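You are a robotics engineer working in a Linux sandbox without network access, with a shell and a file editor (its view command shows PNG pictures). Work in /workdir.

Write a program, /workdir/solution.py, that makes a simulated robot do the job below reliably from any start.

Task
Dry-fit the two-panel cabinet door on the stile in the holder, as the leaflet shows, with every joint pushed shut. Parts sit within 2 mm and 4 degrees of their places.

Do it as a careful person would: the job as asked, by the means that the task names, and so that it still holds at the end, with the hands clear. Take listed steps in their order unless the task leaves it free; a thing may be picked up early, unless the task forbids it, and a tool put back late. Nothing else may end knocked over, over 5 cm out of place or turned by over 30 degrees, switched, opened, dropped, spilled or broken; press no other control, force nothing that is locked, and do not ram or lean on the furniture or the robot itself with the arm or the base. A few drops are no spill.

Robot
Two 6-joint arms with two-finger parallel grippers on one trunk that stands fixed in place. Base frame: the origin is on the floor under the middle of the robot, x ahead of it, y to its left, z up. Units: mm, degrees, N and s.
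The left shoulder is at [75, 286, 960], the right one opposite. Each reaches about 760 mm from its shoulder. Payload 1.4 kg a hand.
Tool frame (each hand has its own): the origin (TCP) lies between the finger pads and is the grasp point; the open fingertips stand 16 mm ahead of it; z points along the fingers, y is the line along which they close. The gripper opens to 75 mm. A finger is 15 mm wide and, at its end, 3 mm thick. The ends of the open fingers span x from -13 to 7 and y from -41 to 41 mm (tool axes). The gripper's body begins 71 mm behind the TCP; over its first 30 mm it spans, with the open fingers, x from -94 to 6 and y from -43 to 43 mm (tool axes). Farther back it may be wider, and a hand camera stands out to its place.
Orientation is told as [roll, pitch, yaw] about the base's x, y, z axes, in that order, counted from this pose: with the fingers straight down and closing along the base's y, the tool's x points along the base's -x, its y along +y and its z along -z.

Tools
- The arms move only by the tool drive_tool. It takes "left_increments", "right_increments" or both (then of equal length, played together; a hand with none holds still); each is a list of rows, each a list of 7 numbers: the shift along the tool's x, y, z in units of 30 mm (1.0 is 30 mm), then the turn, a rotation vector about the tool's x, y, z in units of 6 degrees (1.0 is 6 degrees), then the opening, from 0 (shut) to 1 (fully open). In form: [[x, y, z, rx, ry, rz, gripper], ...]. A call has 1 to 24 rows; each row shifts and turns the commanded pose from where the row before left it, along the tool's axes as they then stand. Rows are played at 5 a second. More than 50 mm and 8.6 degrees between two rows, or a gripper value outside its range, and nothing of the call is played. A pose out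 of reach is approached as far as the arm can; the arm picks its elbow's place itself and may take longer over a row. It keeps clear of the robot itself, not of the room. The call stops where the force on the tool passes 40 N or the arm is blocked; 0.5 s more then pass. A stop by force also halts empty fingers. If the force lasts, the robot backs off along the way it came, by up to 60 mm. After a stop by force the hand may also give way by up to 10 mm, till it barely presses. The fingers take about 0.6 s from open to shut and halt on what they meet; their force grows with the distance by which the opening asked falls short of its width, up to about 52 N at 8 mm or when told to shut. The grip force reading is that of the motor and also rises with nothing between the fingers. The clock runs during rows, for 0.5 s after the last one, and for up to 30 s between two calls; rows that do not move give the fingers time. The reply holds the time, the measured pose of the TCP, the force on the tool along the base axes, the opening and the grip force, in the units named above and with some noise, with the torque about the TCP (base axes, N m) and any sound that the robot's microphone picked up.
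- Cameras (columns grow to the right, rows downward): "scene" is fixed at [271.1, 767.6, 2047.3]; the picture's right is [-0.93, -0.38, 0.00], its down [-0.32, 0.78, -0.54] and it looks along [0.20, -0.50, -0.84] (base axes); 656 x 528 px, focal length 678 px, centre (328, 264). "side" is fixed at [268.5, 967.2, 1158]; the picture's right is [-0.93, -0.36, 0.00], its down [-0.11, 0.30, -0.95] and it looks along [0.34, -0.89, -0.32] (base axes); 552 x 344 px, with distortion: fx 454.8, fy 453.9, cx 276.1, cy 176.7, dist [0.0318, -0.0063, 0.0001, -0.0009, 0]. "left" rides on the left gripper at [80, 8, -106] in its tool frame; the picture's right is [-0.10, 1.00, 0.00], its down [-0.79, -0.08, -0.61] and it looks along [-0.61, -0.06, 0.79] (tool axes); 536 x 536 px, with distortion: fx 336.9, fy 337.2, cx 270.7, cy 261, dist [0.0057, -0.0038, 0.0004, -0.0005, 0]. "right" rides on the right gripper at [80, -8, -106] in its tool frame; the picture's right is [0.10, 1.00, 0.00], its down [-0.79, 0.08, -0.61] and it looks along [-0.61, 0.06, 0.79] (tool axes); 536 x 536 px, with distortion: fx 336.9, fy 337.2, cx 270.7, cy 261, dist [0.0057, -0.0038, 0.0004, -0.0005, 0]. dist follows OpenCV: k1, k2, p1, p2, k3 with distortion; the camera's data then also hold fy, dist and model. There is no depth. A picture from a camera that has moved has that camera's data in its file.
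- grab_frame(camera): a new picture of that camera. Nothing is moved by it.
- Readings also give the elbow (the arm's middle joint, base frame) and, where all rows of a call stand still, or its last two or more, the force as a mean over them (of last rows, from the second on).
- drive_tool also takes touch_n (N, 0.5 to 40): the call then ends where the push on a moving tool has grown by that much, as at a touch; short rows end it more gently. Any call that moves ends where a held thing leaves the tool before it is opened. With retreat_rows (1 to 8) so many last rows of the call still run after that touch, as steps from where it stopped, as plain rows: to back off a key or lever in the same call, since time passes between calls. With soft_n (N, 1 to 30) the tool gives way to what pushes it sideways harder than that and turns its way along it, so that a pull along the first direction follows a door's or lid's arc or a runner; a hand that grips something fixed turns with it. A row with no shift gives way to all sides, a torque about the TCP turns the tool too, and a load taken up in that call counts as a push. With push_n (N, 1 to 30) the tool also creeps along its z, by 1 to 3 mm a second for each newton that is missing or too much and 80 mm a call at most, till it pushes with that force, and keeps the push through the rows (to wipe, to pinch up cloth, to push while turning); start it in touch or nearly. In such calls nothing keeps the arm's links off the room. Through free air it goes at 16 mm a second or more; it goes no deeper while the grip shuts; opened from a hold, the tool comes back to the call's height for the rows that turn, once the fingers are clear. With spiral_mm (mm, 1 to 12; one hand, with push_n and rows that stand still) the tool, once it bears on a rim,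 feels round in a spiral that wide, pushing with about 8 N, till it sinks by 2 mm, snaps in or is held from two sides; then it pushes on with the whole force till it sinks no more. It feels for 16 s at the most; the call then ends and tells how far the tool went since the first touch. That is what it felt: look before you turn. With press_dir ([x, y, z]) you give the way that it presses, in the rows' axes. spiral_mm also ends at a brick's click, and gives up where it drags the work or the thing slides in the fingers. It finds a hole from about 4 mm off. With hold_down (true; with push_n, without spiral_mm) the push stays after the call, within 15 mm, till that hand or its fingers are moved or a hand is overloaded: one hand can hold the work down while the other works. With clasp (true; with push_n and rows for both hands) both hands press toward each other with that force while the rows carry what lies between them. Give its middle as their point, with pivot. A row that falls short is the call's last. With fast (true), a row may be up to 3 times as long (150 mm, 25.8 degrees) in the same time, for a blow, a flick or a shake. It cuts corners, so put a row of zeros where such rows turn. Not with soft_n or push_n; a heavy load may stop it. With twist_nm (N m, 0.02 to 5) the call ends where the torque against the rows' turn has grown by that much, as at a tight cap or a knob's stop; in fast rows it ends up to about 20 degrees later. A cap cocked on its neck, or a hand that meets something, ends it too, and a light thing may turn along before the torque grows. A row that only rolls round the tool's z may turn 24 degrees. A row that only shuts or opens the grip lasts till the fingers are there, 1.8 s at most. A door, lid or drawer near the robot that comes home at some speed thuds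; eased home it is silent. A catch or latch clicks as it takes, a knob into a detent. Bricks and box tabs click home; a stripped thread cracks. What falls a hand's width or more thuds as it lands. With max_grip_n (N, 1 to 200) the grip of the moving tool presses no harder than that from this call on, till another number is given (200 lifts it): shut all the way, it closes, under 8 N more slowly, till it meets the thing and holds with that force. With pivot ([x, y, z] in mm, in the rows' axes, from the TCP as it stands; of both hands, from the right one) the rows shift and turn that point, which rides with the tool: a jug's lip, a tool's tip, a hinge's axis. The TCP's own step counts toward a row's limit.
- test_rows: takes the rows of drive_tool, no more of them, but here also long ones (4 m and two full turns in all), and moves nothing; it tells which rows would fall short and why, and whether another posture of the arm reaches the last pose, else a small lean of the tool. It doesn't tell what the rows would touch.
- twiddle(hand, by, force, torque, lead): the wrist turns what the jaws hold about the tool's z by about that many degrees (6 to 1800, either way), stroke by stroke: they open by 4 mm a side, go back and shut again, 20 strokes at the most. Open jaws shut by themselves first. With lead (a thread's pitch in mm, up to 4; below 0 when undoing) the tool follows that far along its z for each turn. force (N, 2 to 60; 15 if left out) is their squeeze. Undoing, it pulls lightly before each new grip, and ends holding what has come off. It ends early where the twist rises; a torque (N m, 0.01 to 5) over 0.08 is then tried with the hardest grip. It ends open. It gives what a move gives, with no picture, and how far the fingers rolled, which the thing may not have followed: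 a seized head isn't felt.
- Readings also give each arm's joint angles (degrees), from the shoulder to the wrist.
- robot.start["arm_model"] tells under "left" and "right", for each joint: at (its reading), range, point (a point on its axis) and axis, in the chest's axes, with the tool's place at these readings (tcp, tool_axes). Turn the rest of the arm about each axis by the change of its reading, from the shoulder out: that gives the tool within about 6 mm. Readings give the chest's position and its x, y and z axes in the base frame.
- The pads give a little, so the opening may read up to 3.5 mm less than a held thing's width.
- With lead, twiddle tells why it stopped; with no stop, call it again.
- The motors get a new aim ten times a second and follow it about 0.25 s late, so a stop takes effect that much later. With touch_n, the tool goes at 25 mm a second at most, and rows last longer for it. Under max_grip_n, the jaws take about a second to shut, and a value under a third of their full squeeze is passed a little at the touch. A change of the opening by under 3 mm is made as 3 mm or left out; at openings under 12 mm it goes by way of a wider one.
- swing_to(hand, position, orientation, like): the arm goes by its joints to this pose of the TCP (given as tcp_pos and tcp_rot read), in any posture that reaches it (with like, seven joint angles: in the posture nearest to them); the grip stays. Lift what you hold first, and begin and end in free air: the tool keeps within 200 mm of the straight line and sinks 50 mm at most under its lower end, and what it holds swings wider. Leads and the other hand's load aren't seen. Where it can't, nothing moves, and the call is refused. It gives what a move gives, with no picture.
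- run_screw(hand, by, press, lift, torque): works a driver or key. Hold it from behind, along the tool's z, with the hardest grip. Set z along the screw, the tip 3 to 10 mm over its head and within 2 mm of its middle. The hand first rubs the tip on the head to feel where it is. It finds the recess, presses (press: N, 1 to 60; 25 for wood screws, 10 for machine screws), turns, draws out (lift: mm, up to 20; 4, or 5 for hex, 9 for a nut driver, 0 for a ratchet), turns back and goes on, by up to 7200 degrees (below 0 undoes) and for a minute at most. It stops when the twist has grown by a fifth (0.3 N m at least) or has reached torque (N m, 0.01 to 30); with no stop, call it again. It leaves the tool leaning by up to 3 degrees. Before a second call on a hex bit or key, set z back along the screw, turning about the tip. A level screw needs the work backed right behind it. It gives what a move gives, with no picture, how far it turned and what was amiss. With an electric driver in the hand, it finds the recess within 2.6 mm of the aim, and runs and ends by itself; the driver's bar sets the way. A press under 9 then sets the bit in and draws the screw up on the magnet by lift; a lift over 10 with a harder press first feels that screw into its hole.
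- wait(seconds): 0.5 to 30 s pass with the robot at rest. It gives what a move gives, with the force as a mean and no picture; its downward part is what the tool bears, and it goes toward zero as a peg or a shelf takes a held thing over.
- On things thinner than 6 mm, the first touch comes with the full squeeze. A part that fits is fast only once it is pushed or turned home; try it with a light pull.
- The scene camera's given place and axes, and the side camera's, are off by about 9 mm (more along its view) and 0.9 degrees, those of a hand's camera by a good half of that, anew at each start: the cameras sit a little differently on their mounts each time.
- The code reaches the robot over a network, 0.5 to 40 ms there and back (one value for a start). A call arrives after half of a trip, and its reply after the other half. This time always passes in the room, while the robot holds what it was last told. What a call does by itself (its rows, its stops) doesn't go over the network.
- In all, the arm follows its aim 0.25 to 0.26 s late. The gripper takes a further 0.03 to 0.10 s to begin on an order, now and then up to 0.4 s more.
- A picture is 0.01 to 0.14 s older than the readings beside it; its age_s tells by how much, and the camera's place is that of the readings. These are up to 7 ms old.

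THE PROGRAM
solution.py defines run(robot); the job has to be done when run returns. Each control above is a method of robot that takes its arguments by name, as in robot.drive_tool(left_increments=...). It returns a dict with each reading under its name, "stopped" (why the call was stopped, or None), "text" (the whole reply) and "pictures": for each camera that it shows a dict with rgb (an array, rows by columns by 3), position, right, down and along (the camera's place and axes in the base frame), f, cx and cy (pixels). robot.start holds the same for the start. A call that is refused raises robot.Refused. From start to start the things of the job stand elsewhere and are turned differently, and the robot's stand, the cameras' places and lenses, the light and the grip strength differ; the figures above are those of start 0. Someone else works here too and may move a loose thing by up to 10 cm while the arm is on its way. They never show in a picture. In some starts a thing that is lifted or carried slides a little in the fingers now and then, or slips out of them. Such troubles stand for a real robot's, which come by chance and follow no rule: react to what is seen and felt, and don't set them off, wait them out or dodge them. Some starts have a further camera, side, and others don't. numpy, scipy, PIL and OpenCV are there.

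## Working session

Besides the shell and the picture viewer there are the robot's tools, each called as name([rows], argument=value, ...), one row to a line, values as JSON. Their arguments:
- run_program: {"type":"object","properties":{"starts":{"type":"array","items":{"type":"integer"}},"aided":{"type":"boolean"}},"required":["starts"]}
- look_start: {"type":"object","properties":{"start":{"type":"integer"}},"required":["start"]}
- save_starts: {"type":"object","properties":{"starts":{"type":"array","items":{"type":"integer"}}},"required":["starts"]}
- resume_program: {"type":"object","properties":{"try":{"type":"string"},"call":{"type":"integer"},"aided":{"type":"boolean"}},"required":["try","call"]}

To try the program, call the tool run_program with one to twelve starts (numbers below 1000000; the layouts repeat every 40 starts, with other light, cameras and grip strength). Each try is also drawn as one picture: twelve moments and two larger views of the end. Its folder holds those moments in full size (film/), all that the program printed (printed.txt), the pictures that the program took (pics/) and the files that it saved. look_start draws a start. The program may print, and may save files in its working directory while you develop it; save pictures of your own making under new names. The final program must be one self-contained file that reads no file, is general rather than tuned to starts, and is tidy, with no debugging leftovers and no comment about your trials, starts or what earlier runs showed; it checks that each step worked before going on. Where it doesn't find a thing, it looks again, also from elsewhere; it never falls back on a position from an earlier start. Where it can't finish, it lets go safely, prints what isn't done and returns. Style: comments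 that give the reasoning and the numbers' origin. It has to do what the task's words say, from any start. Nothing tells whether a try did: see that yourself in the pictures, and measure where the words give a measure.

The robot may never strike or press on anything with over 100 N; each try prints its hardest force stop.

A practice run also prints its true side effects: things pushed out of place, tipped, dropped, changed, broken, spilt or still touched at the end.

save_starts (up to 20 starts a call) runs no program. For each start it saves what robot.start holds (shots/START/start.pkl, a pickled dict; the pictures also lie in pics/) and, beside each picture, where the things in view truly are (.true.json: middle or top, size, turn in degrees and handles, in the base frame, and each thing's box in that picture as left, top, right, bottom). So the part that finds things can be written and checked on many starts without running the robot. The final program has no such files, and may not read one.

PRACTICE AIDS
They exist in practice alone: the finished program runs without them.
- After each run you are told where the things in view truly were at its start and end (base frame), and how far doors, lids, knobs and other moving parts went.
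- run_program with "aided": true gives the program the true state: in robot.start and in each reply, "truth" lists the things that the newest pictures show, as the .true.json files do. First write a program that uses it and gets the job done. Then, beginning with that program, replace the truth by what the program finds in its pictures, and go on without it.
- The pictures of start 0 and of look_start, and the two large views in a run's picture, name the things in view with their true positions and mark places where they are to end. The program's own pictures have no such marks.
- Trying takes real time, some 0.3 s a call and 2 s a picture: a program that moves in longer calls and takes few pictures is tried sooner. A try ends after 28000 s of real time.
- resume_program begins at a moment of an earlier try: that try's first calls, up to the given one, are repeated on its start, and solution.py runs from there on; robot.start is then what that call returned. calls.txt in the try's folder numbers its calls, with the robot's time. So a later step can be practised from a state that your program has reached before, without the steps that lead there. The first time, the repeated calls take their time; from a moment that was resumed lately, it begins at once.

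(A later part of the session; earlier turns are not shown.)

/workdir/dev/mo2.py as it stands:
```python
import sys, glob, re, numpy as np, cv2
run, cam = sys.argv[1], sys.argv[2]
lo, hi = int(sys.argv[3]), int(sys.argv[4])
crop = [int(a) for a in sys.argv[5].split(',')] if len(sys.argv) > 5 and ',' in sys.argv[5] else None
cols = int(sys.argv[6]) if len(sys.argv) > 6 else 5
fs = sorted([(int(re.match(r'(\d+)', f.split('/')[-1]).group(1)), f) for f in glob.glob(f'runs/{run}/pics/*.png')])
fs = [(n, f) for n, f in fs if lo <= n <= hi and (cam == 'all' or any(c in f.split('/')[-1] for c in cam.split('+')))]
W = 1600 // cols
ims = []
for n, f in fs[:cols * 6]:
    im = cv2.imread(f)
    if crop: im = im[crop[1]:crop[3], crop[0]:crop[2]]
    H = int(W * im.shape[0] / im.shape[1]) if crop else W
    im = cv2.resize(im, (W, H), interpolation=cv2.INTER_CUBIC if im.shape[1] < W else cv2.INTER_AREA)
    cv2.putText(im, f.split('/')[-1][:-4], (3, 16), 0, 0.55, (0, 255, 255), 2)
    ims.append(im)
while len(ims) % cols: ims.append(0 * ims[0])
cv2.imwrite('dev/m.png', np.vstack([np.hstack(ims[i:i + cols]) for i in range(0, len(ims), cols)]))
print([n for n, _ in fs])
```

View /workdir/dev/m.png

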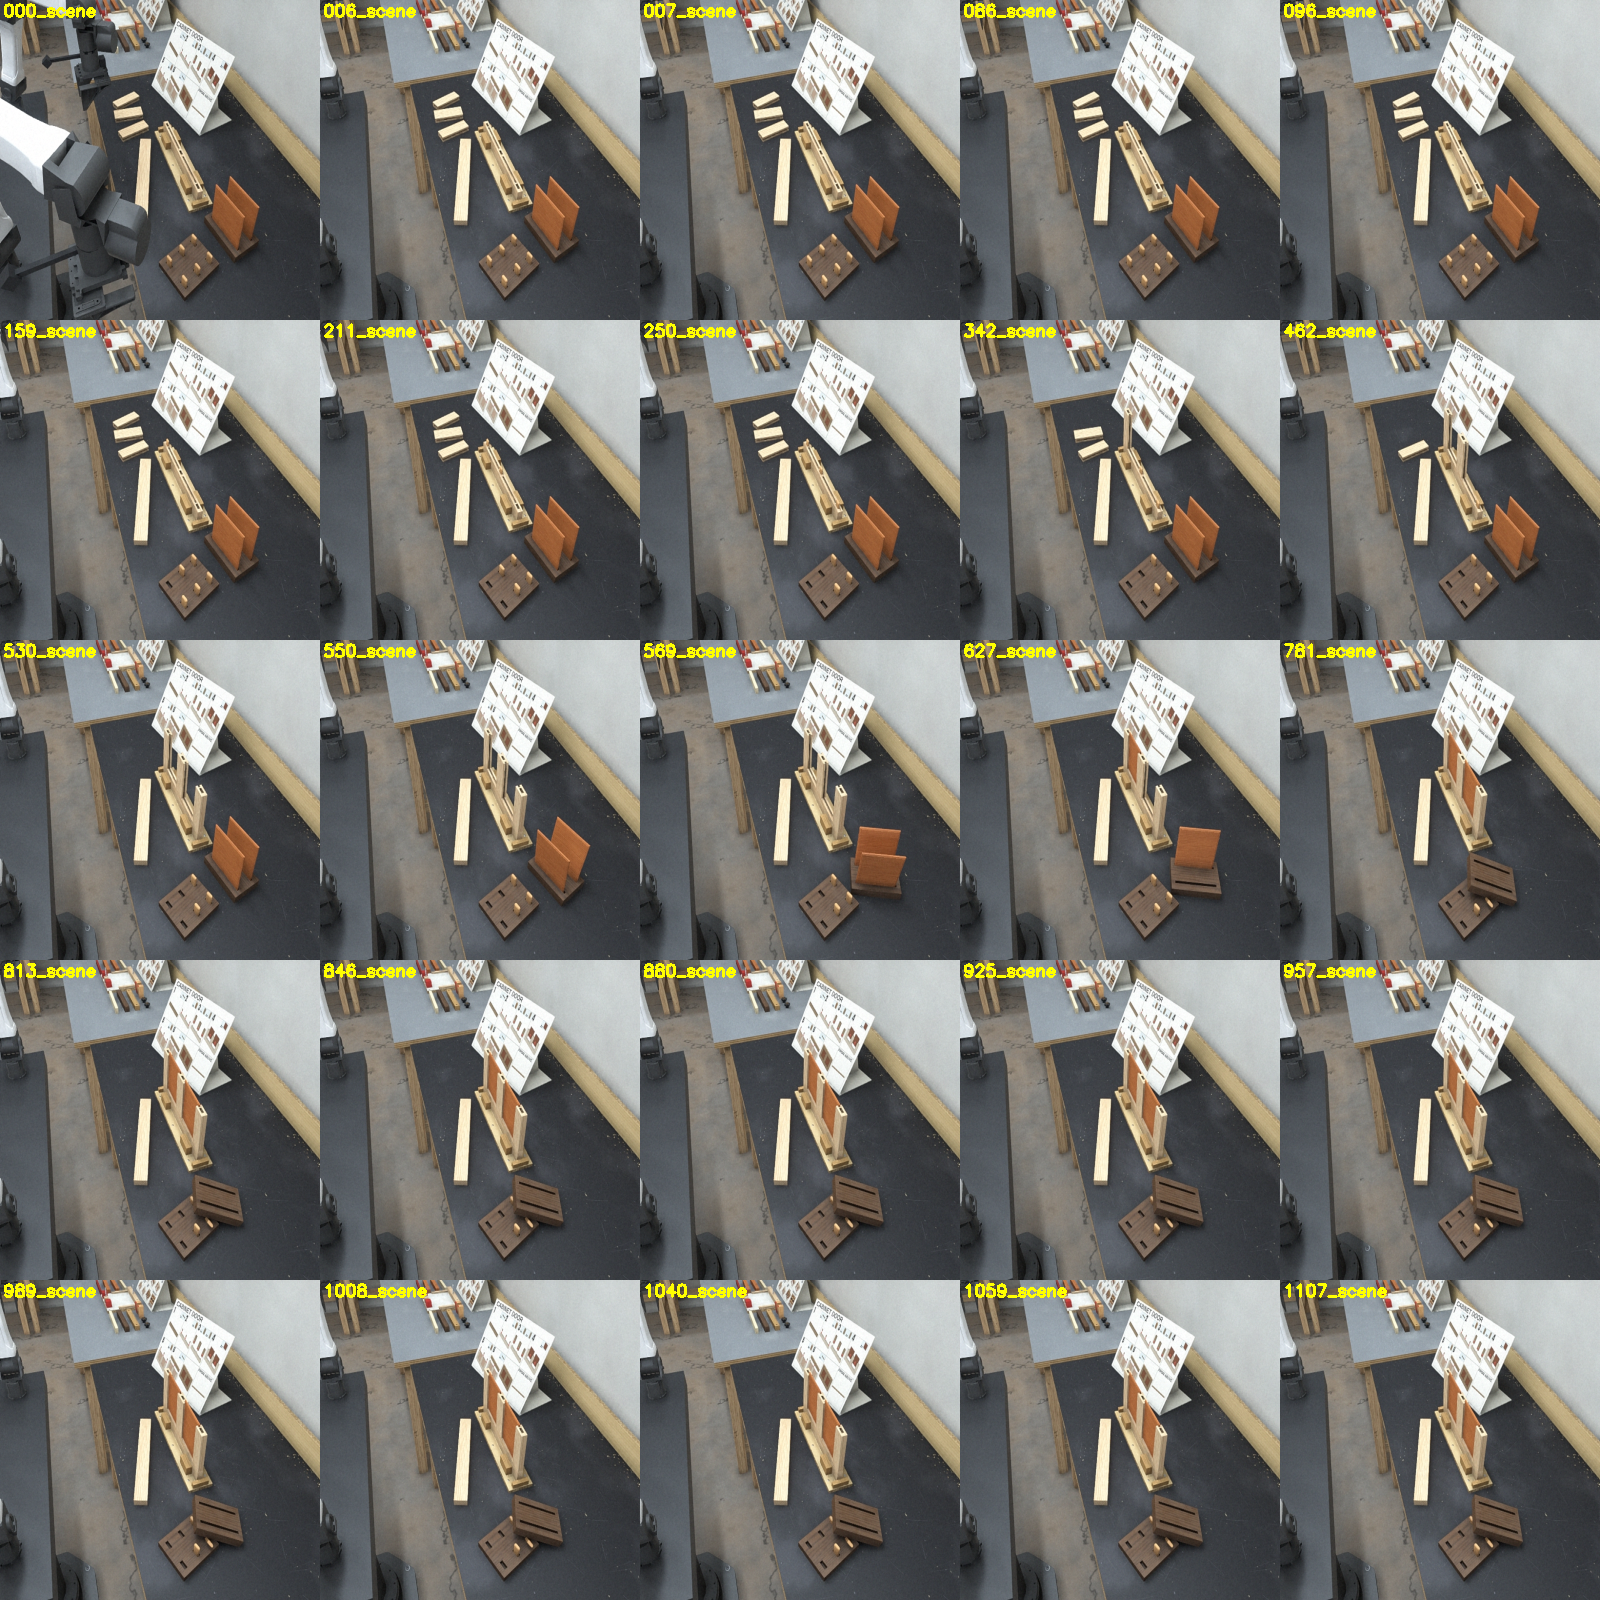

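```bash
cd /workdir; python3 dev/mo2.py 055_start2035 all 528 680 - 6; sed -n 620,680p runs/055_start2035/calls.txt | tr '\n' ';'
```

```text
[530, 534, 537, 550, 552, 555, 557, 569, 571, 575, 578, 582, 587, 588, 593, 594, 605, 606, 608, 609, 616, 617, 619, 620, 621, 627, 631, 634, 639, 645, 648, 660, 661, 666, 672, 678]
620 1091.8 s drive_tool;621 1091.9 s grab_frame;622 1093.8 s drive_tool;623 1094.7 s drive_tool;624 1095.7 s drive_tool;625 1096.6 s drive_tool;626 1097.5 s drive_tool;627 1097.6 s grab_frame;628 1099.5 s drive_tool;629 1100.5 s drive_tool;630 1101.8 s drive_tool;631 1103.2 s drive_tool;632 1104.9 s drive_tool;633 1104.9 s grab_frame;634 1108.9 s drive_tool;635 1114.3 s drive_tool;636 1117.9 s drive_tool;637 1117.9 s grab_frame;638 1118.0 s grab_frame;639 1119.6 s drive_tool;640 1120.5 s drive_tool;641 1121.5 s drive_tool;642 1122.4 s drive_tool;643 1123.4 s drive_tool;644 1123.4 s grab_frame;645 1123.5 s grab_frame;646 1124.9 s drive_tool;647 1125.8 s drive_tool;648 1126.8 s drive_tool;649 1127.7 s drive_tool;650 1128.7 s drive_tool;651 1128.7 s grab_frame;652 1128.8 s grab_frame;653 1130.2 s drive_tool;654 1131.2 s drive_tool;655 1132.1 s drive_tool;656 1133.1 s drive_tool;657 1134.0 s drive_tool;658 1134.1 s grab_frame;659 1134.1 s grab_frame;660 1135.6 s drive_tool;661 1136.5 s drive_tool;662 1137.5 s drive_tool;663 1138.6 s drive_tool;664 1139.6 s drive_tool;665 1139.7 s grab_frame;666 1139.7 s grab_frame;667 1141.2 s drive_tool;668 1142.2 s drive_tool;669 1143.3 s drive_tool;670 1144.3 s drive_tool;671 1146.2 s drive_tool;672 1148.2 s drive_tool;673 1149.3 s drive_tool;674 1150.2 s drive_tool;675 1151.2 s drive_tool;676 1152.9 s drive_tool;677 1154.7 s drive_tool;678 1155.8 s drive_tool;679 1156.8 s drive_tool;680 1157.7 s drive_tool;
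```

View /workdir/dev/m.png

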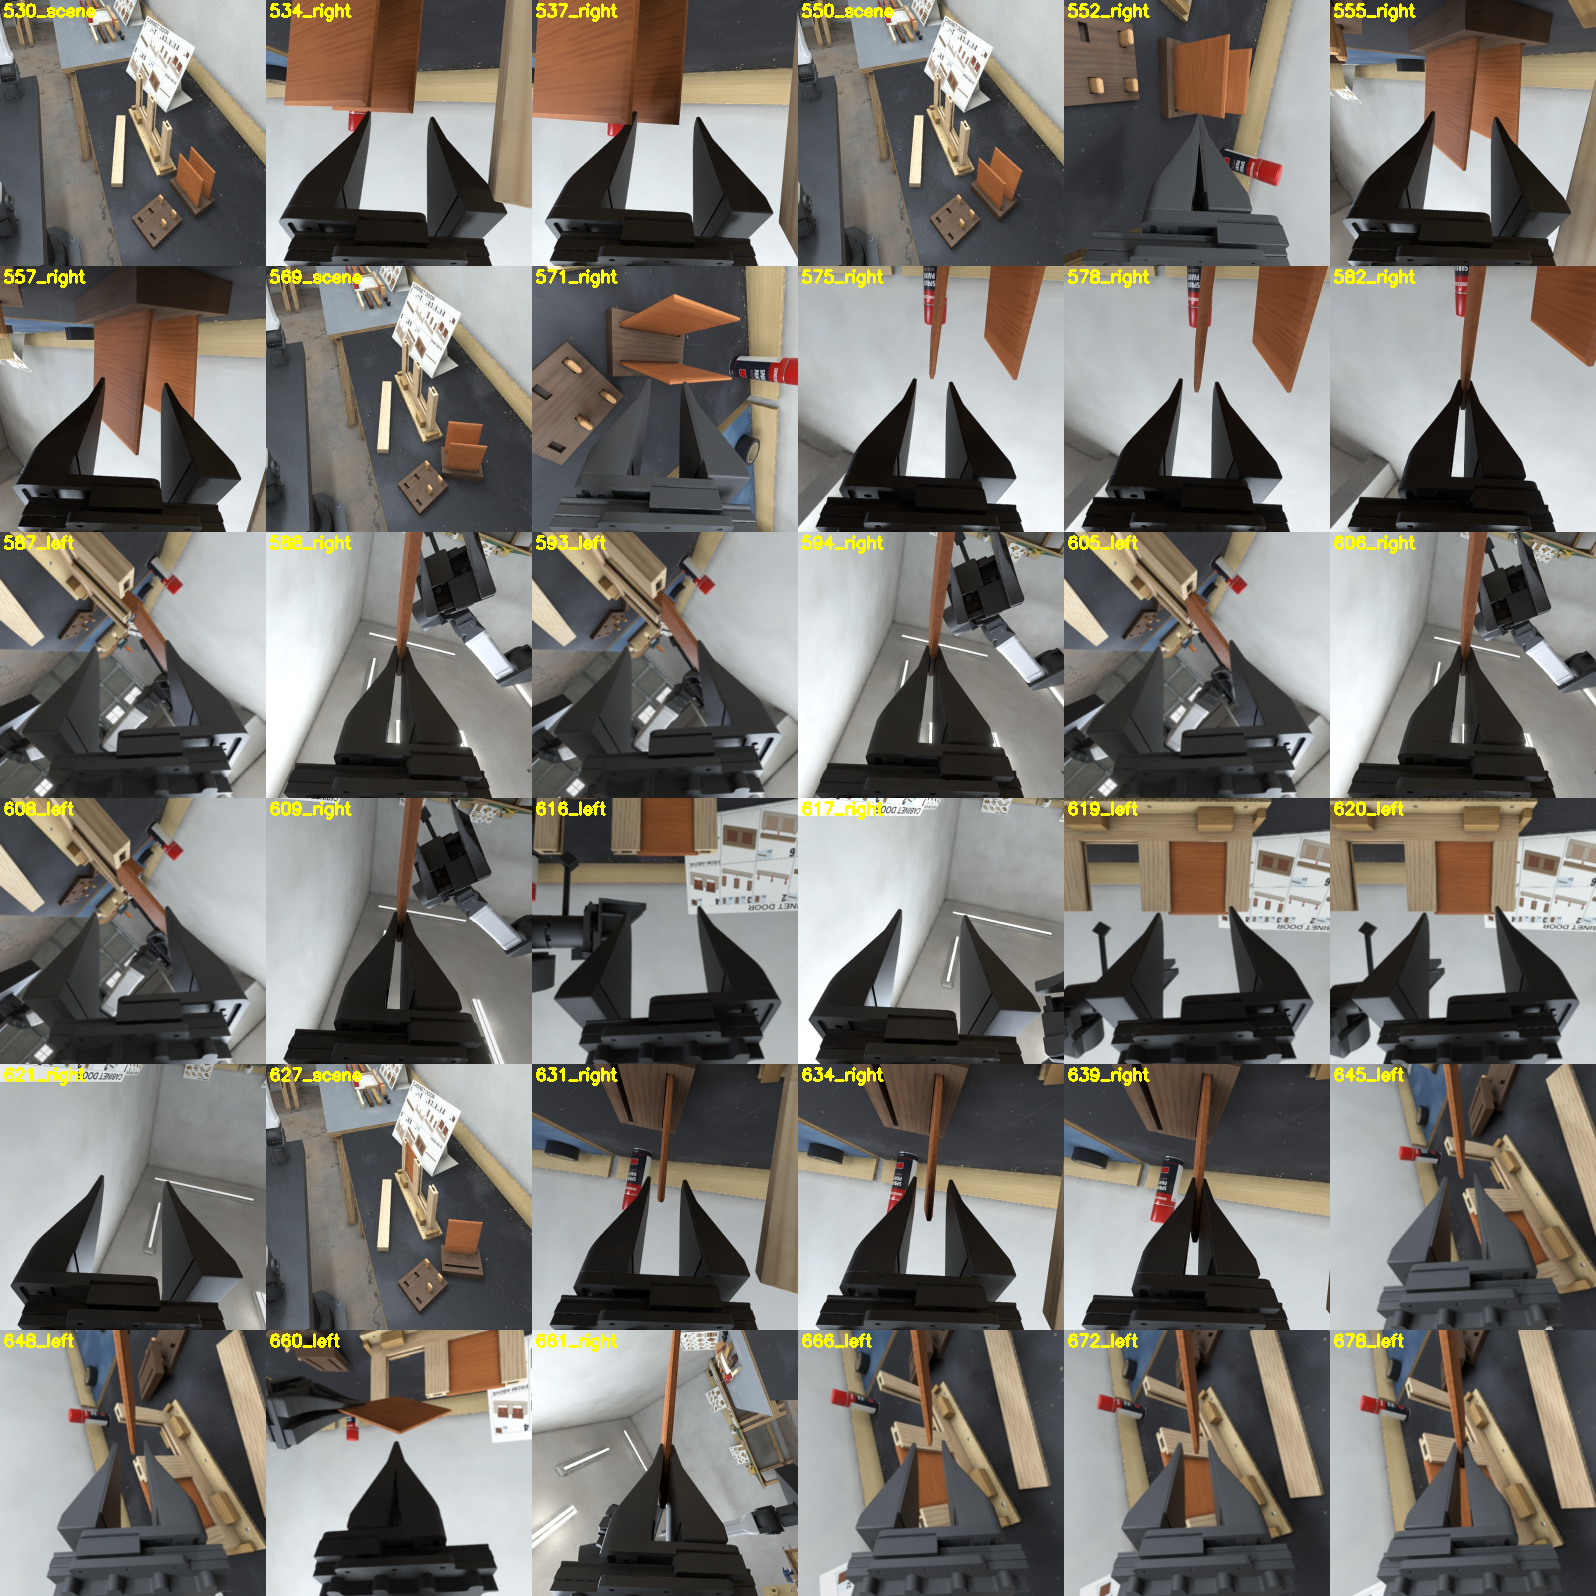

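```bash
cd /workdir; ls runs/055_start2034/pics | grep scene.png | tr '\n' ' '; grep -n "STAND\b" src/b_shapes.py; cat src/e_arm.py
```

```text
000_scene.png 006_scene.png 007_scene.png 075_scene.png 161_scene.png 251_scene.png 303_scene.png 349_scene.png 393_scene.png 473_scene.png 579_scene.png 636_scene.png 654_scene.png 673_scene.png 685_scene.png 172:STAND = block_shape((150, 100, 26), "brown")


# ---------------------------------------------------------------------------
# One arm: where it truly is, and how to make its soft joints go where they should
# ---------------------------------------------------------------------------

# The joints act like springs to their aims (N m a degree) and trail them by their friction
# (degrees); both follow from the torques and lags that the readings show.
STIFFNESS = np.array([80, 80, 80, 10, 10, 10]) * DEG
FRICTION = np.array([0.15, 0.42, 0.12, 0.1, 0.15, 0.15])
# Weights that the motors do not allow for may hang at these points: the link, then x, y and z.
BURDENS = np.array([(1, 0, 0, 200), (2, -60, 0, 200), (3, 0, 0, 74), (6, 0, 0, 0), (6, -90, 0, -100),
                    (6, 50, 40, -100), (6, 50, -40, -100)])
# How far the readings may be off: six joint zeros, the shoulder's pose, the tool's pose.
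DOUBT = np.array([1.5, 1.5, 1.5, 4, 2, 2, 25, 22, 10, 1, 1, 1.2, 1.5, 1.5, 1.5, 0.6, 0.6, 0.6])
WOBBLE = np.array([1.0, 1.0, 1.0, 0.25, 0.25, 0.25])     # what that model leaves unexplained
LONGEST_LEAD = 215.0                    # with its aim 240 mm ahead, the arm counts as blocked


class Setback(Exception):
    """A step went wrong in a way that a fresh look and another attempt may mend."""


class NoWay(Setback):
    """A move could not be planned; nothing has moved."""


class Arm:
    def __init__(self, robot, name):
        self.robot, self.name, self.side = robot, name, 1 if name == "left" else -1
        self.mount, self.mounted = camera_mount(self.side), False      # whether that was measured
        self.error, self.doubt, self.sightings = np.zeros(18), np.diag(DOUBT), []
        self.local = np.eye(4)          # what the newest picture adds to the model
        # Why the joints lag: the burdens (N), each joint's friction and the rest (degrees).
        self.causes = np.concatenate([np.zeros(7), FRICTION, np.zeros(6)])
        self.cause_doubt = np.diag(np.array([1.5] * 7 + [*FRICTION / 2] + [0.15] * 6) ** 2)
        self.opening, self.squeeze = OPEN, 200
        self.held = self.grasp = None   # the part in the jaws, and the tool's pose in its frame
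        self.gripped = 0.0              # the part's width between the jaws
        self.failures = 0               # setbacks with the present grasp
        self.mishaps = []               # its postures at the setbacks of the present step
        self.adrift = True              # whether the robot may aim elsewhere than `aim`
        self.other = self.parked = None     # the other arm, and the posture in which this one waits
        self.read(robot.start)
        self.aim = self.q

    def read(self, reply):
        def get(key):
            return np.array(reply[f"{self.name}_{key}"], float)

        roll, pitch, yaw = get("tcp_rot")
        joints = np.delete(get("joint angles"), 2)
        # The pose is told more finely than the angles, but is ambiguous near a stretched arm.
        fine, _ = inverse(self.side, pose(rz(yaw) @ ry(pitch) @ rx(roll) @ DOWN, get("tcp_pos")))
        self.q = fine if np.abs(fine - joints).max() < 0.5 else joints
        self.width, self.force = float(get("grip_width")), get("wrist_force")
        self.carry()

    def slipped(self):
        return self.held and self.width < self.gripped - 4.5

    def carry(self):
        if self.held:
            self.held.T = self.tool() @ inv(self.grasp)

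    # -- where the arm is

    def model(self, q, error):
        return (exp6(error[..., 6:12]) @ forward(self.side, q + error[..., :6])
                @ exp6(error[..., 12:]))

    def tool(self, q=None):
        return self.local @ self.model(self.q if q is None else q, self.error)

    def solve(self, T):
        """The readings at which the tool is truly at T, and the leeway (mm) left to the limits."""
        T = inv(self.local @ exp6(self.error[6:12])) @ T @ inv(exp6(self.error[12:]))
        q, stretch = inverse(self.side, T)
        q = q - self.error[:6]
        return q, np.minimum(stretch, 2 * np.minimum(q - LOW, HIGH - q).min(-1))

    def balls(self, q=None, opening=None):
        q = self.q if q is None else q
        base = self.local @ exp6(self.error[6:12])
        frames = links(self.side, q + self.error[:6])
        rest = np.stack([apply(base @ frames[int(n)], p) for n, *p, _ in LINK_BALLS], -2)
        hand = hand_centres(self.tool(q), self.width if opening is None else opening)
        return np.concatenate([hand, rest], -2)

    def laden(self, q, opening):
        """The balls of the arm and of what it holds, and their radii."""
        if not self.held:
            return self.balls(q, opening), ARM_RADII
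        kind = self.held.kind
        return (np.vstack([self.balls(q, opening), apply(self.tool(q) @ inv(self.grasp), kind.balls)]),
                np.concatenate([ARM_RADII, kind.radii]))

    def screen(self):
        return Body("hand", hand_shape(round(self.width)), self.tool())

    def link_screens(self):
        frames = [exp6(self.error[6:12]) @ frame for frame in links(self.side, self.q + self.error[:6])]
        return [Body("link", shape, frames[number]) for number, shape in LINK_SCREENS]

    def camera_doubt(self):
        """The spread of the camera's pose, in its own frame."""
        camera = self.model(self.q, self.error) @ self.mount
        moved = self.model(self.q, self.error + 0.01 * self.doubt.T) @ self.mount
        spread = log6(inv(camera) @ moved).T / 0.01
        return np.linalg.cholesky(spread @ spread.T + np.diag(WOBBLE ** 2))

    def learn(self, camera, covariance):
        """Refits the model to all sightings of the camera's true pose, this one included."""
        weight = np.linalg.inv(np.linalg.cholesky(covariance + np.diag(WOBBLE ** 2)))
        self.sightings = self.sightings[:8] + self.sightings[8:][-50:] + [(self.q, camera, weight)]
        q, seen, weights = map(np.array, zip(*self.sightings))

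        def misses(error):
            off = log6(inv(self.model(q, error[..., None, :]) @ self.mount) @ seen)
            return (weights @ off[..., None])[..., 0]

        for _ in range(3):
            miss = misses(self.error)
            J = ((misses(self.error + np.diag(0.01 * DOUBT)) - miss) / 0.01).reshape(18, -1).T
            trust = np.repeat(1 / (1 + (miss ** 2).sum(1) / 30), 6)[:, None]
            H = J.T @ (trust * J) + np.eye(18)
            step = np.linalg.solve(H, (trust * J).T @ miss.ravel() + self.error / DOUBT)
            self.error = self.error - DOUBT * step
        self.doubt = DOUBT[:, None] * np.linalg.cholesky(np.linalg.inv(H))

    def fix(self, camera):
        self.local = camera @ inv(self.model(self.q, self.error) @ self.mount)

    # -- moving

    def play(self, aims, **options):
        """Sends the joints' aims as rows. After a stop the robot aims at where it stands."""
        aims = np.vstack([self.aim, aims])
        poses = forward(self.side, aims)
        steps = log6(inv(poses[:-1]) @ poses[1:])
        pieces = np.maximum(norm(steps[:, :3]) / 48, norm(steps[:, 3:]) / 8.2).astype(int) + 1
        aims = np.vstack([np.linspace(a, b, n + 1)[1:] for a, b, n in zip(aims, aims[1:], pieces)])
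        poses = forward(self.side, np.vstack([self.aim, aims[:24]]))
        steps = log6(inv(poses[:-1]) @ poses[1:]) / (30, 30, 30, 6, 6, 6)
        rows = np.column_stack([steps, np.full(len(steps), self.opening / OPEN)])
        try:
            reply = self.robot.drive_tool(**{f"{self.name}_increments": rows.tolist()}, **options)
        except self.robot.Refused as refusal:
            raise Setback(f"the {self.name} arm refused to move: {refusal}") from None
        self.aim = aims[:24][-1]
        self.read(reply)
        self.other.read(reply)
        if reply["stopped"]:
            self.aim, self.adrift = self.q, False
            raise Setback(f"the {self.name} arm was stopped: {reply['stopped']}")
        if short := re.search(r"out of reach\D*row (\d+)", reply["text"]):     # the call ended there
            self.aim, self.adrift = aims[int(short[1]) - 1], True
            if norm(self.aim - aims[-1]) > 3:
                raise Setback(f"the {self.name} arm fell short")
        elif len(aims) > 24:
            self.play(aims[24:], **options)

    def anchor(self):
        """Rows only tell steps, so the robot is told in full the pose that it is to aim at."""
        aim = np.clip(self.aim_for(self.q), LOWEST, HIGHEST)
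        T = forward(self.side, aim)
        with warnings.catch_warnings():
            warnings.simplefilter("ignore")
            angles = Rotation.from_matrix(T[:3, :3] @ DOWN).as_euler("xyz", degrees=True)
        with contextlib.suppress(self.robot.Refused):
            reply = self.robot.swing_to(hand=self.name, position=T[:3, 3].tolist(),
                                        orientation=angles.tolist())
            self.aim, self.adrift = aim, False
            self.read(reply)

    def glide(self, aims, speed=30.0, rest=1):
        """Through the given aims at up to `speed` mm a row, starting and ending gently."""
        aims = np.vstack([self.aim, np.clip(aims, LOWEST, HIGHEST)])
        fine = np.vstack([np.linspace(a, b, 8, endpoint=False) for a, b in zip(aims, aims[1:])]
                         + [aims[-1]])
        poses = forward(self.side, fine)
        steps = log6(inv(poses[:-1]) @ poses[1:])
        length = np.maximum(norm(steps[:, :3]), 5 * norm(steps[:, 3:])) / speed
        way = np.concatenate([[0], np.cumsum(length + 1e-9)])
        count = int(np.ceil(way[-1] + min(2.0, way[-1])))
        pace = np.minimum(np.minimum(np.arange(count), np.arange(count)[::-1]) + 1, 3)
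        marks = np.cumsum(pace) / pace.sum() * way[-1]
        rows = np.column_stack([np.interp(marks, way, column) for column in fine.T])
        self.play(np.vstack([rows] + [rows[-1]] * rest))

    def lead(self, q, force, point=PINCH):
        """How far the aims must be ahead of the joints to exert a force at a point of the tool."""
        q = q + self.error[:6]
        return torques(self.side, q, apply(forward(self.side, q), point), force) / STIFFNESS

    def lags(self, q, travel):
        """What each cause adds to the joints' lag, when they have just travelled to q."""
        frames = np.array(links(self.side, q))[BURDENS[:, 0]]
        points = apply(frames, BURDENS[:, None, 1:])[:, 0]
        sags = torques(self.side, q, points, Z) * (np.arange(6) <= BURDENS[:, :1]) / STIFFNESS
        return np.hstack([sags.T, np.diag(np.tanh(travel / 0.15)), np.eye(6)])

    def aim_for(self, q, travel=np.zeros(6)):
        """The aims at which the joints come to rest at q, in free air."""
        load = self.lead(q, Z * self.held.kind.weight, inv(self.grasp)[:3, 3]) if self.held else 0
        return q + self.lags(q, travel) @ self.causes + load

    def learn_lag(self, q, travel):
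        """A Kalman step on what the joints have fallen short of q; wild misses count little."""
        H, miss = self.lags(q, travel), q - self.q
        P = self.cause_doubt + np.diag([0] * 13 + [0.03 ** 2] * 6)
        # The robot's own solution for the joints is a millimetre or so off, more than that when
        # it is put in degrees of a stretched arm.
        slack = inverse(self.side, pose(EYE, 1.5 * EYE) @ forward(self.side, q))[0] - q
        S = H @ P @ H.T + np.diag((0.7 * FRICTION) ** 2) + slack.T @ slack
        gain = P @ H.T @ np.linalg.inv(S) / (1 + miss @ np.linalg.solve(S, miss) / 40)
        self.causes, self.cause_doubt = self.causes + gain @ miss, P - gain @ H @ P

    def give(self, q):
        """How many mm the aim has to go down for each newton of a push, in a stack of postures."""
        ahead = self.tool(q[..., None, :] + np.eye(6))[..., 2, 3] - self.tool(q)[..., None, 2, 3]
        return (ahead ** 2 / DEG / 1000 / STIFFNESS).sum(-1)

    def through(self, path, speed=30.0, free=False, force=0 * Z, point=PINCH):
        """Takes the joints through a path of readings, bearing with a force on what they meet.

        If the path ends in `free` air, it teaches how the joints lag.
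        """
        if free and self.adrift:
            self.anchor()
        travels = np.diff([self.q, *path], axis=0)
        self.glide([self.aim_for(q, travel) + self.lead(q, force, point)
                    for q, travel in zip(path, travels)], speed)
        if free and (self.adrift or norm((self.tool(path[-1]) - self.tool())[:3, 3]) > 14):
            say('ADRIFT', self.name, log6(inv(self.tool(path[-1])) @ self.tool()))
            self.anchor()
            self.glide([self.aim_for(path[-1])])
        elif free:
            log_lag(self, path[-1], travels[-1])
            self.learn_lag(path[-1], travels[-1])

    def straight(self, T, all_the_way=True):
        """The readings along a straight line from here to T, or as far as the arm reaches."""
        start = self.tool()
        way = log6(inv(start) @ T)
        count = int(max(norm(way[:3]) / 12, norm(way[3:]) / 4)) + 1
        path, leeway = self.solve(start @ exp6(np.linspace(0, way, count + 1)[1:]))
        reached = np.logical_and.accumulate(leeway > -3)
        if not reached[-1 if all_the_way else 0]:
            raise NoWay(f"the {self.name} arm does not reach")
        return list(path[reached])

    def move(self, T, speed=12.0, **options):
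        self.through(self.straight(T), speed, **options)

    def retreat(self, T):
        self.through(self.straight(T, False), 12)

    def settle(self, T, within=1.2, tries=4, points=(PINCH,), free=True):
        """Moves to T and nudges until some points of the tool are there: the joints stick and slip."""
        self.move(T, 12 if free else 3, free=free)
        goal, _ = self.solve(T)  # dev
        for attempt in range(tries):
            miss = norm((apply(self.tool(), points) - apply(T, points)) * (1, 1, 0.5)).max()
            if miss < within:
                break
            if miss > 6: say('FAR', attempt, self.name, log6(inv(T) @ self.tool()), goal - self.q, self.force)
            if miss > 8 and attempt > 1:
                raise Setback(f"something holds the {self.name} arm back")
            nudge = exp6(0.8 * log6(inv(self.tool()) @ T))
            before = self.q  # dev
            self.glide([inverse(self.side, forward(self.side, self.aim) @ nudge)[0]])
            log_lag(self, goal, self.q - before, 'nudge')

    def shove(self, travel, force, point=PINCH, aside=0 * Z, sway=1.0):
        """Pushes down through a point of the tool, on something that may give by `travel`.

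        The push swings round the vertical, as the joints' friction would else cant the part;
        `sway` scales that swing across the door.
        """
        q, _ = self.solve(shift(z=-np.linspace(0, travel, 24)) @ self.tool())
        give = self.give(q[-1])
        force = min(force, LONGEST_LEAD / give)
        ramp = int(force * give / 40) + 1
        down = np.interp(range(24), (-1, ramp, 22 - ramp, 22), (0, force, force, 2))
        swing = np.interp(range(24), (ramp - 1, 20 - ramp, 22 - ramp), (0, 1, 0))[:, None]
        circle = rz(65 * np.arange(24))[..., 0] * (sway, 1, 0)
        forces = swing * (min(force / 3, 2 + force / 12) * circle + aside) - np.outer(down, Z)
        with contextlib.suppress(Setback):
            self.play(np.clip(q + self.aim_for(q[-1]) - q[-1] + self.lead(q[-1], forces, point),
                              LOWEST, HIGHEST))
        self.adrift |= force * give > 100       # the robot does not follow aims so far ahead exactly
        self.relax(-Z, point)

    def relax(self, force=0 * Z, point=PINCH):
        self.glide([self.aim_for(self.q) + self.lead(self.q, force, point)])

    def jaws(self, opening, squeeze=200):
        self.opening, options = float(np.clip(opening, 0, OPEN)), {}
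        if squeeze != self.squeeze:
            self.squeeze = options["max_grip_n"] = squeeze
        self.play([self.aim] * 3, **options)
```

```bash
cd /workdir; python3 dev/mo2.py 055_start2034 all 473 580 - 6; sed -n 470,590p runs/055_start2034/calls.txt | awk '{printf "%s %s %s;", $1,$2,substr($4,1,1)}'
```

```text
[473, 476, 480, 484, 490, 496, 502, 506, 507, 508, 509, 512, 513, 517, 518, 520, 521, 527, 528, 535, 536, 540, 541, 545, 546, 549, 550, 553, 554, 558, 559, 563, 564, 567, 568, 572, 573, 579]
470 769.3 g;471 769.4 g;472 771.5 d;473 776.8 d;474 777.7 d;475 777.7 g;476 777.8 g;477 779.6 d;478 779.6 g;479 779.6 g;480 781.0 d;481 781.9 d;482 782.8 d;483 783.7 d;484 784.6 d;485 784.7 g;486 784.7 g;487 786.3 d;488 787.2 d;489 788.1 d;490 789.0 d;491 789.9 d;492 789.9 g;493 789.9 g;494 792.2 d;495 797.5 d;496 798.4 d;497 798.5 g;498 798.5 g;499 800.2 d;500 805.7 d;501 807.0 d;502 807.0 g;503 807.0 g;504 808.4 d;505 809.3 d;506 809.3 g;507 809.4 g;508 811.0 d;509 811.9 d;510 811.9 g;511 811.9 g;512 814.1 d;513 819.4 d;514 820.3 d;515 820.3 g;516 820.4 g;517 827.0 d;518 827.9 d;519 827.9 g;520 827.9 g;521 834.6 d;522 835.5 d;523 835.5 g;524 835.6 g;525 837.9 d;526 839.2 d;527 841.5 d;528 841.6 g;529 841.6 g;530 847.6 d;531 850.1 d;532 850.8 s;533 856.1 d;534 857.5 d;535 857.5 g;536 861.8 d;537 868.5 d;538 871.8 d;539 871.8 g;540 873.1 d;541 874.6 d;542 874.6 g;543 876.4 d;544 877.3 d;545 878.6 d;546 880.7 d;547 880.7 g;548 888.8 d;549 889.7 d;550 896.1 d;551 900.2 d;552 900.2 g;553 900.3 g;554 901.9 d;555 902.8 d;556 902.8 g;557 902.8 g;558 904.3 d;559 905.2 d;560 906.1 d;561 907.0 d;562 907.9 d;563 907.9 g;564 907.9 g;565 910.1 d;566 911.0 d;567 913.3 d;568 915.0 d;569 917.1 d;570 918.0 d;571 919.0 d;572 919.9 d;573 923.4 d;574 923.4 g;575 923.4 g;576 925.6 d;577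 927.3 d;578 930.2 d;579 931.1 d;580 932.5 d;581 936.3 d;582 936.3 g;583 936.3 g;584 937.8 d;585 938.7 d;586 944.1 d;587 945.0 d;588 950.4 d;589 954.3 d;590 954.3 g;
```

View /workdir/dev/m.png

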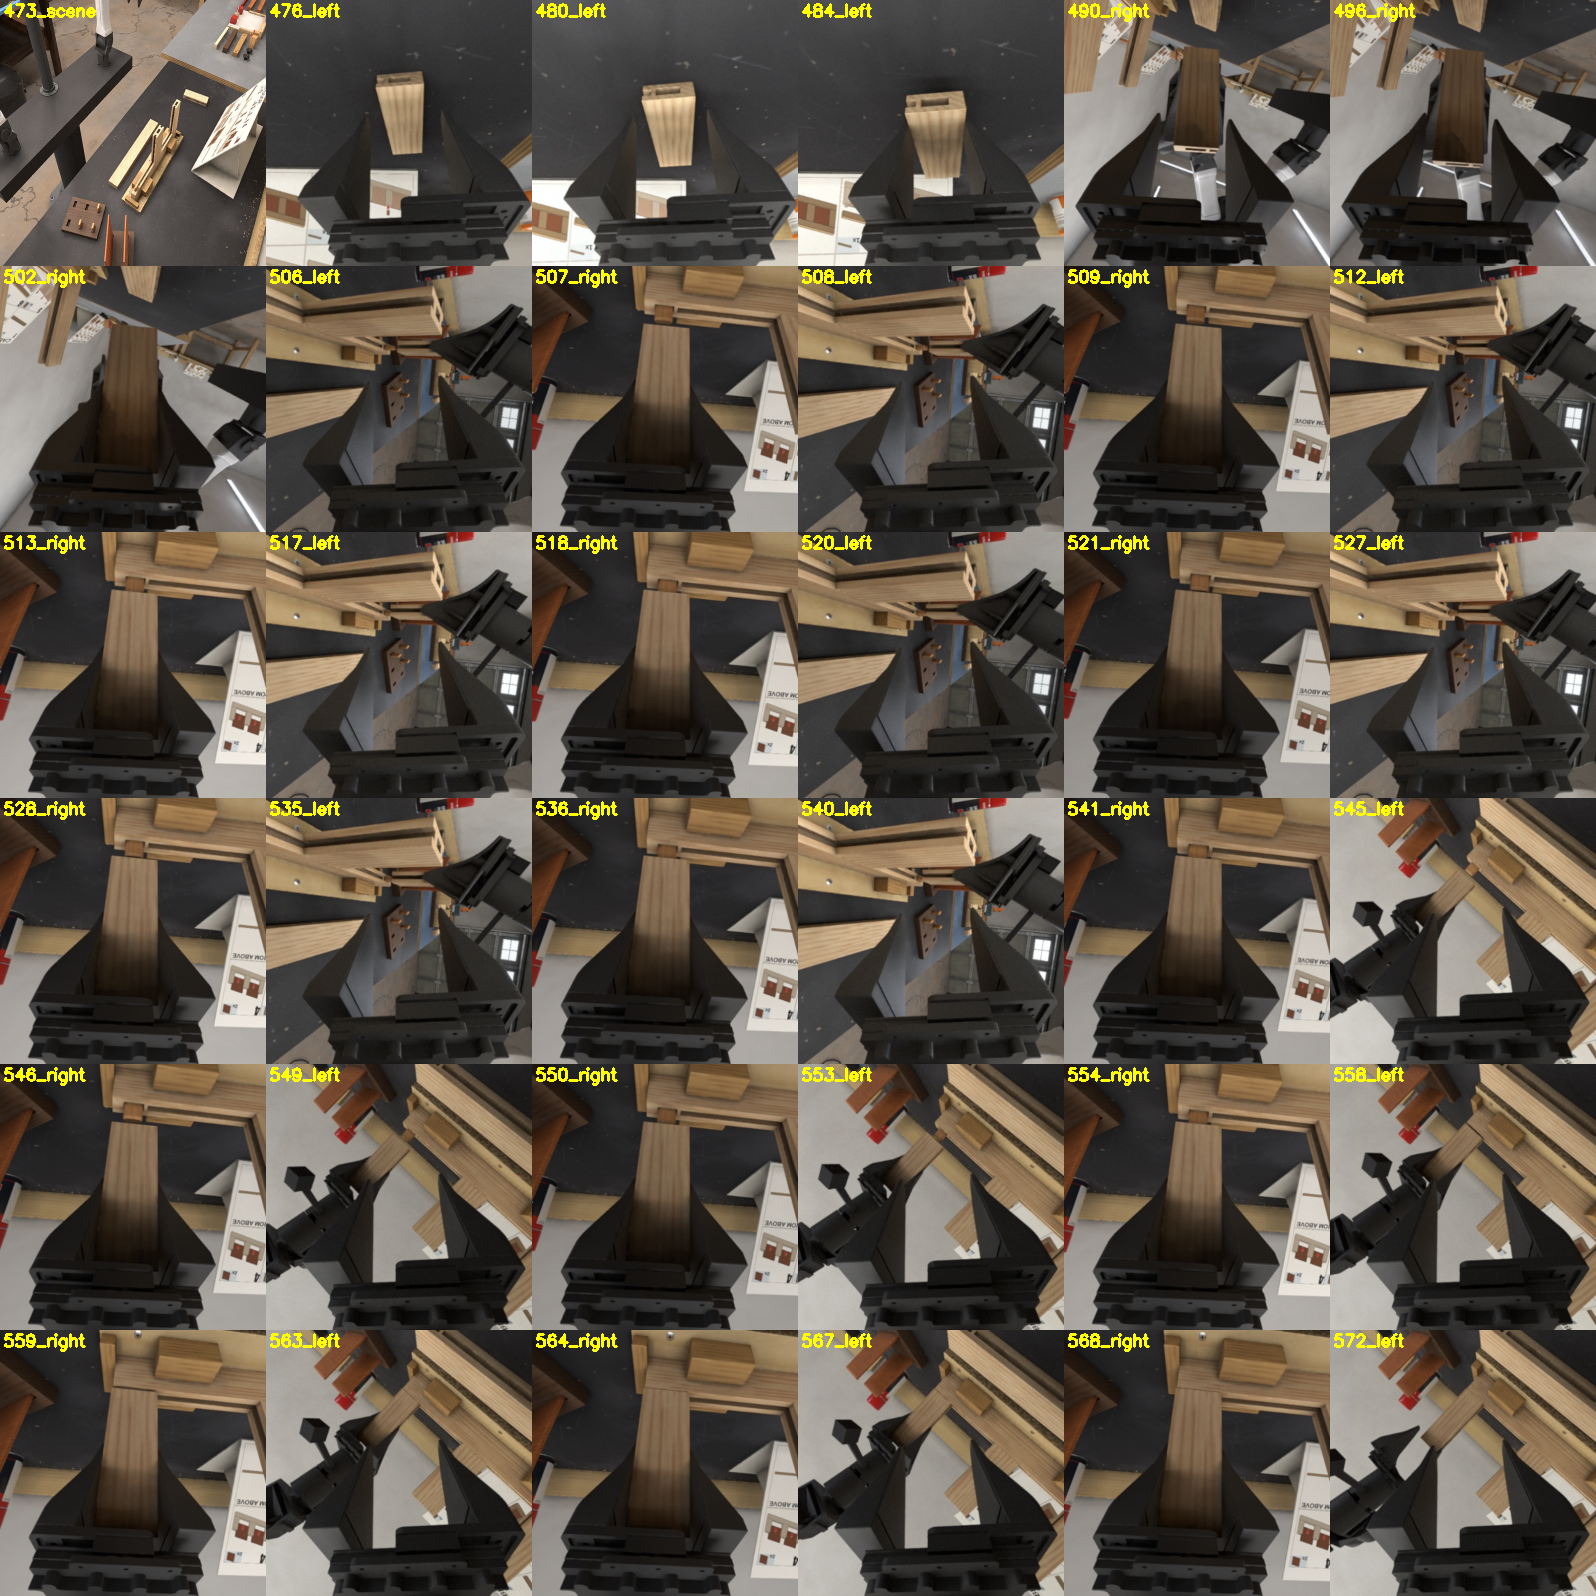

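```bash
cd /workdir; python3 dev/mo2.py 055_start2034 all 590 700 - 6
```

```text
[591, 596, 597, 601, 602, 608, 609, 619, 620, 627, 628, 636, 640, 646, 654, 658, 663, 673, 677, 680, 685, 688, 690, 692, 694, 698, 700]
```

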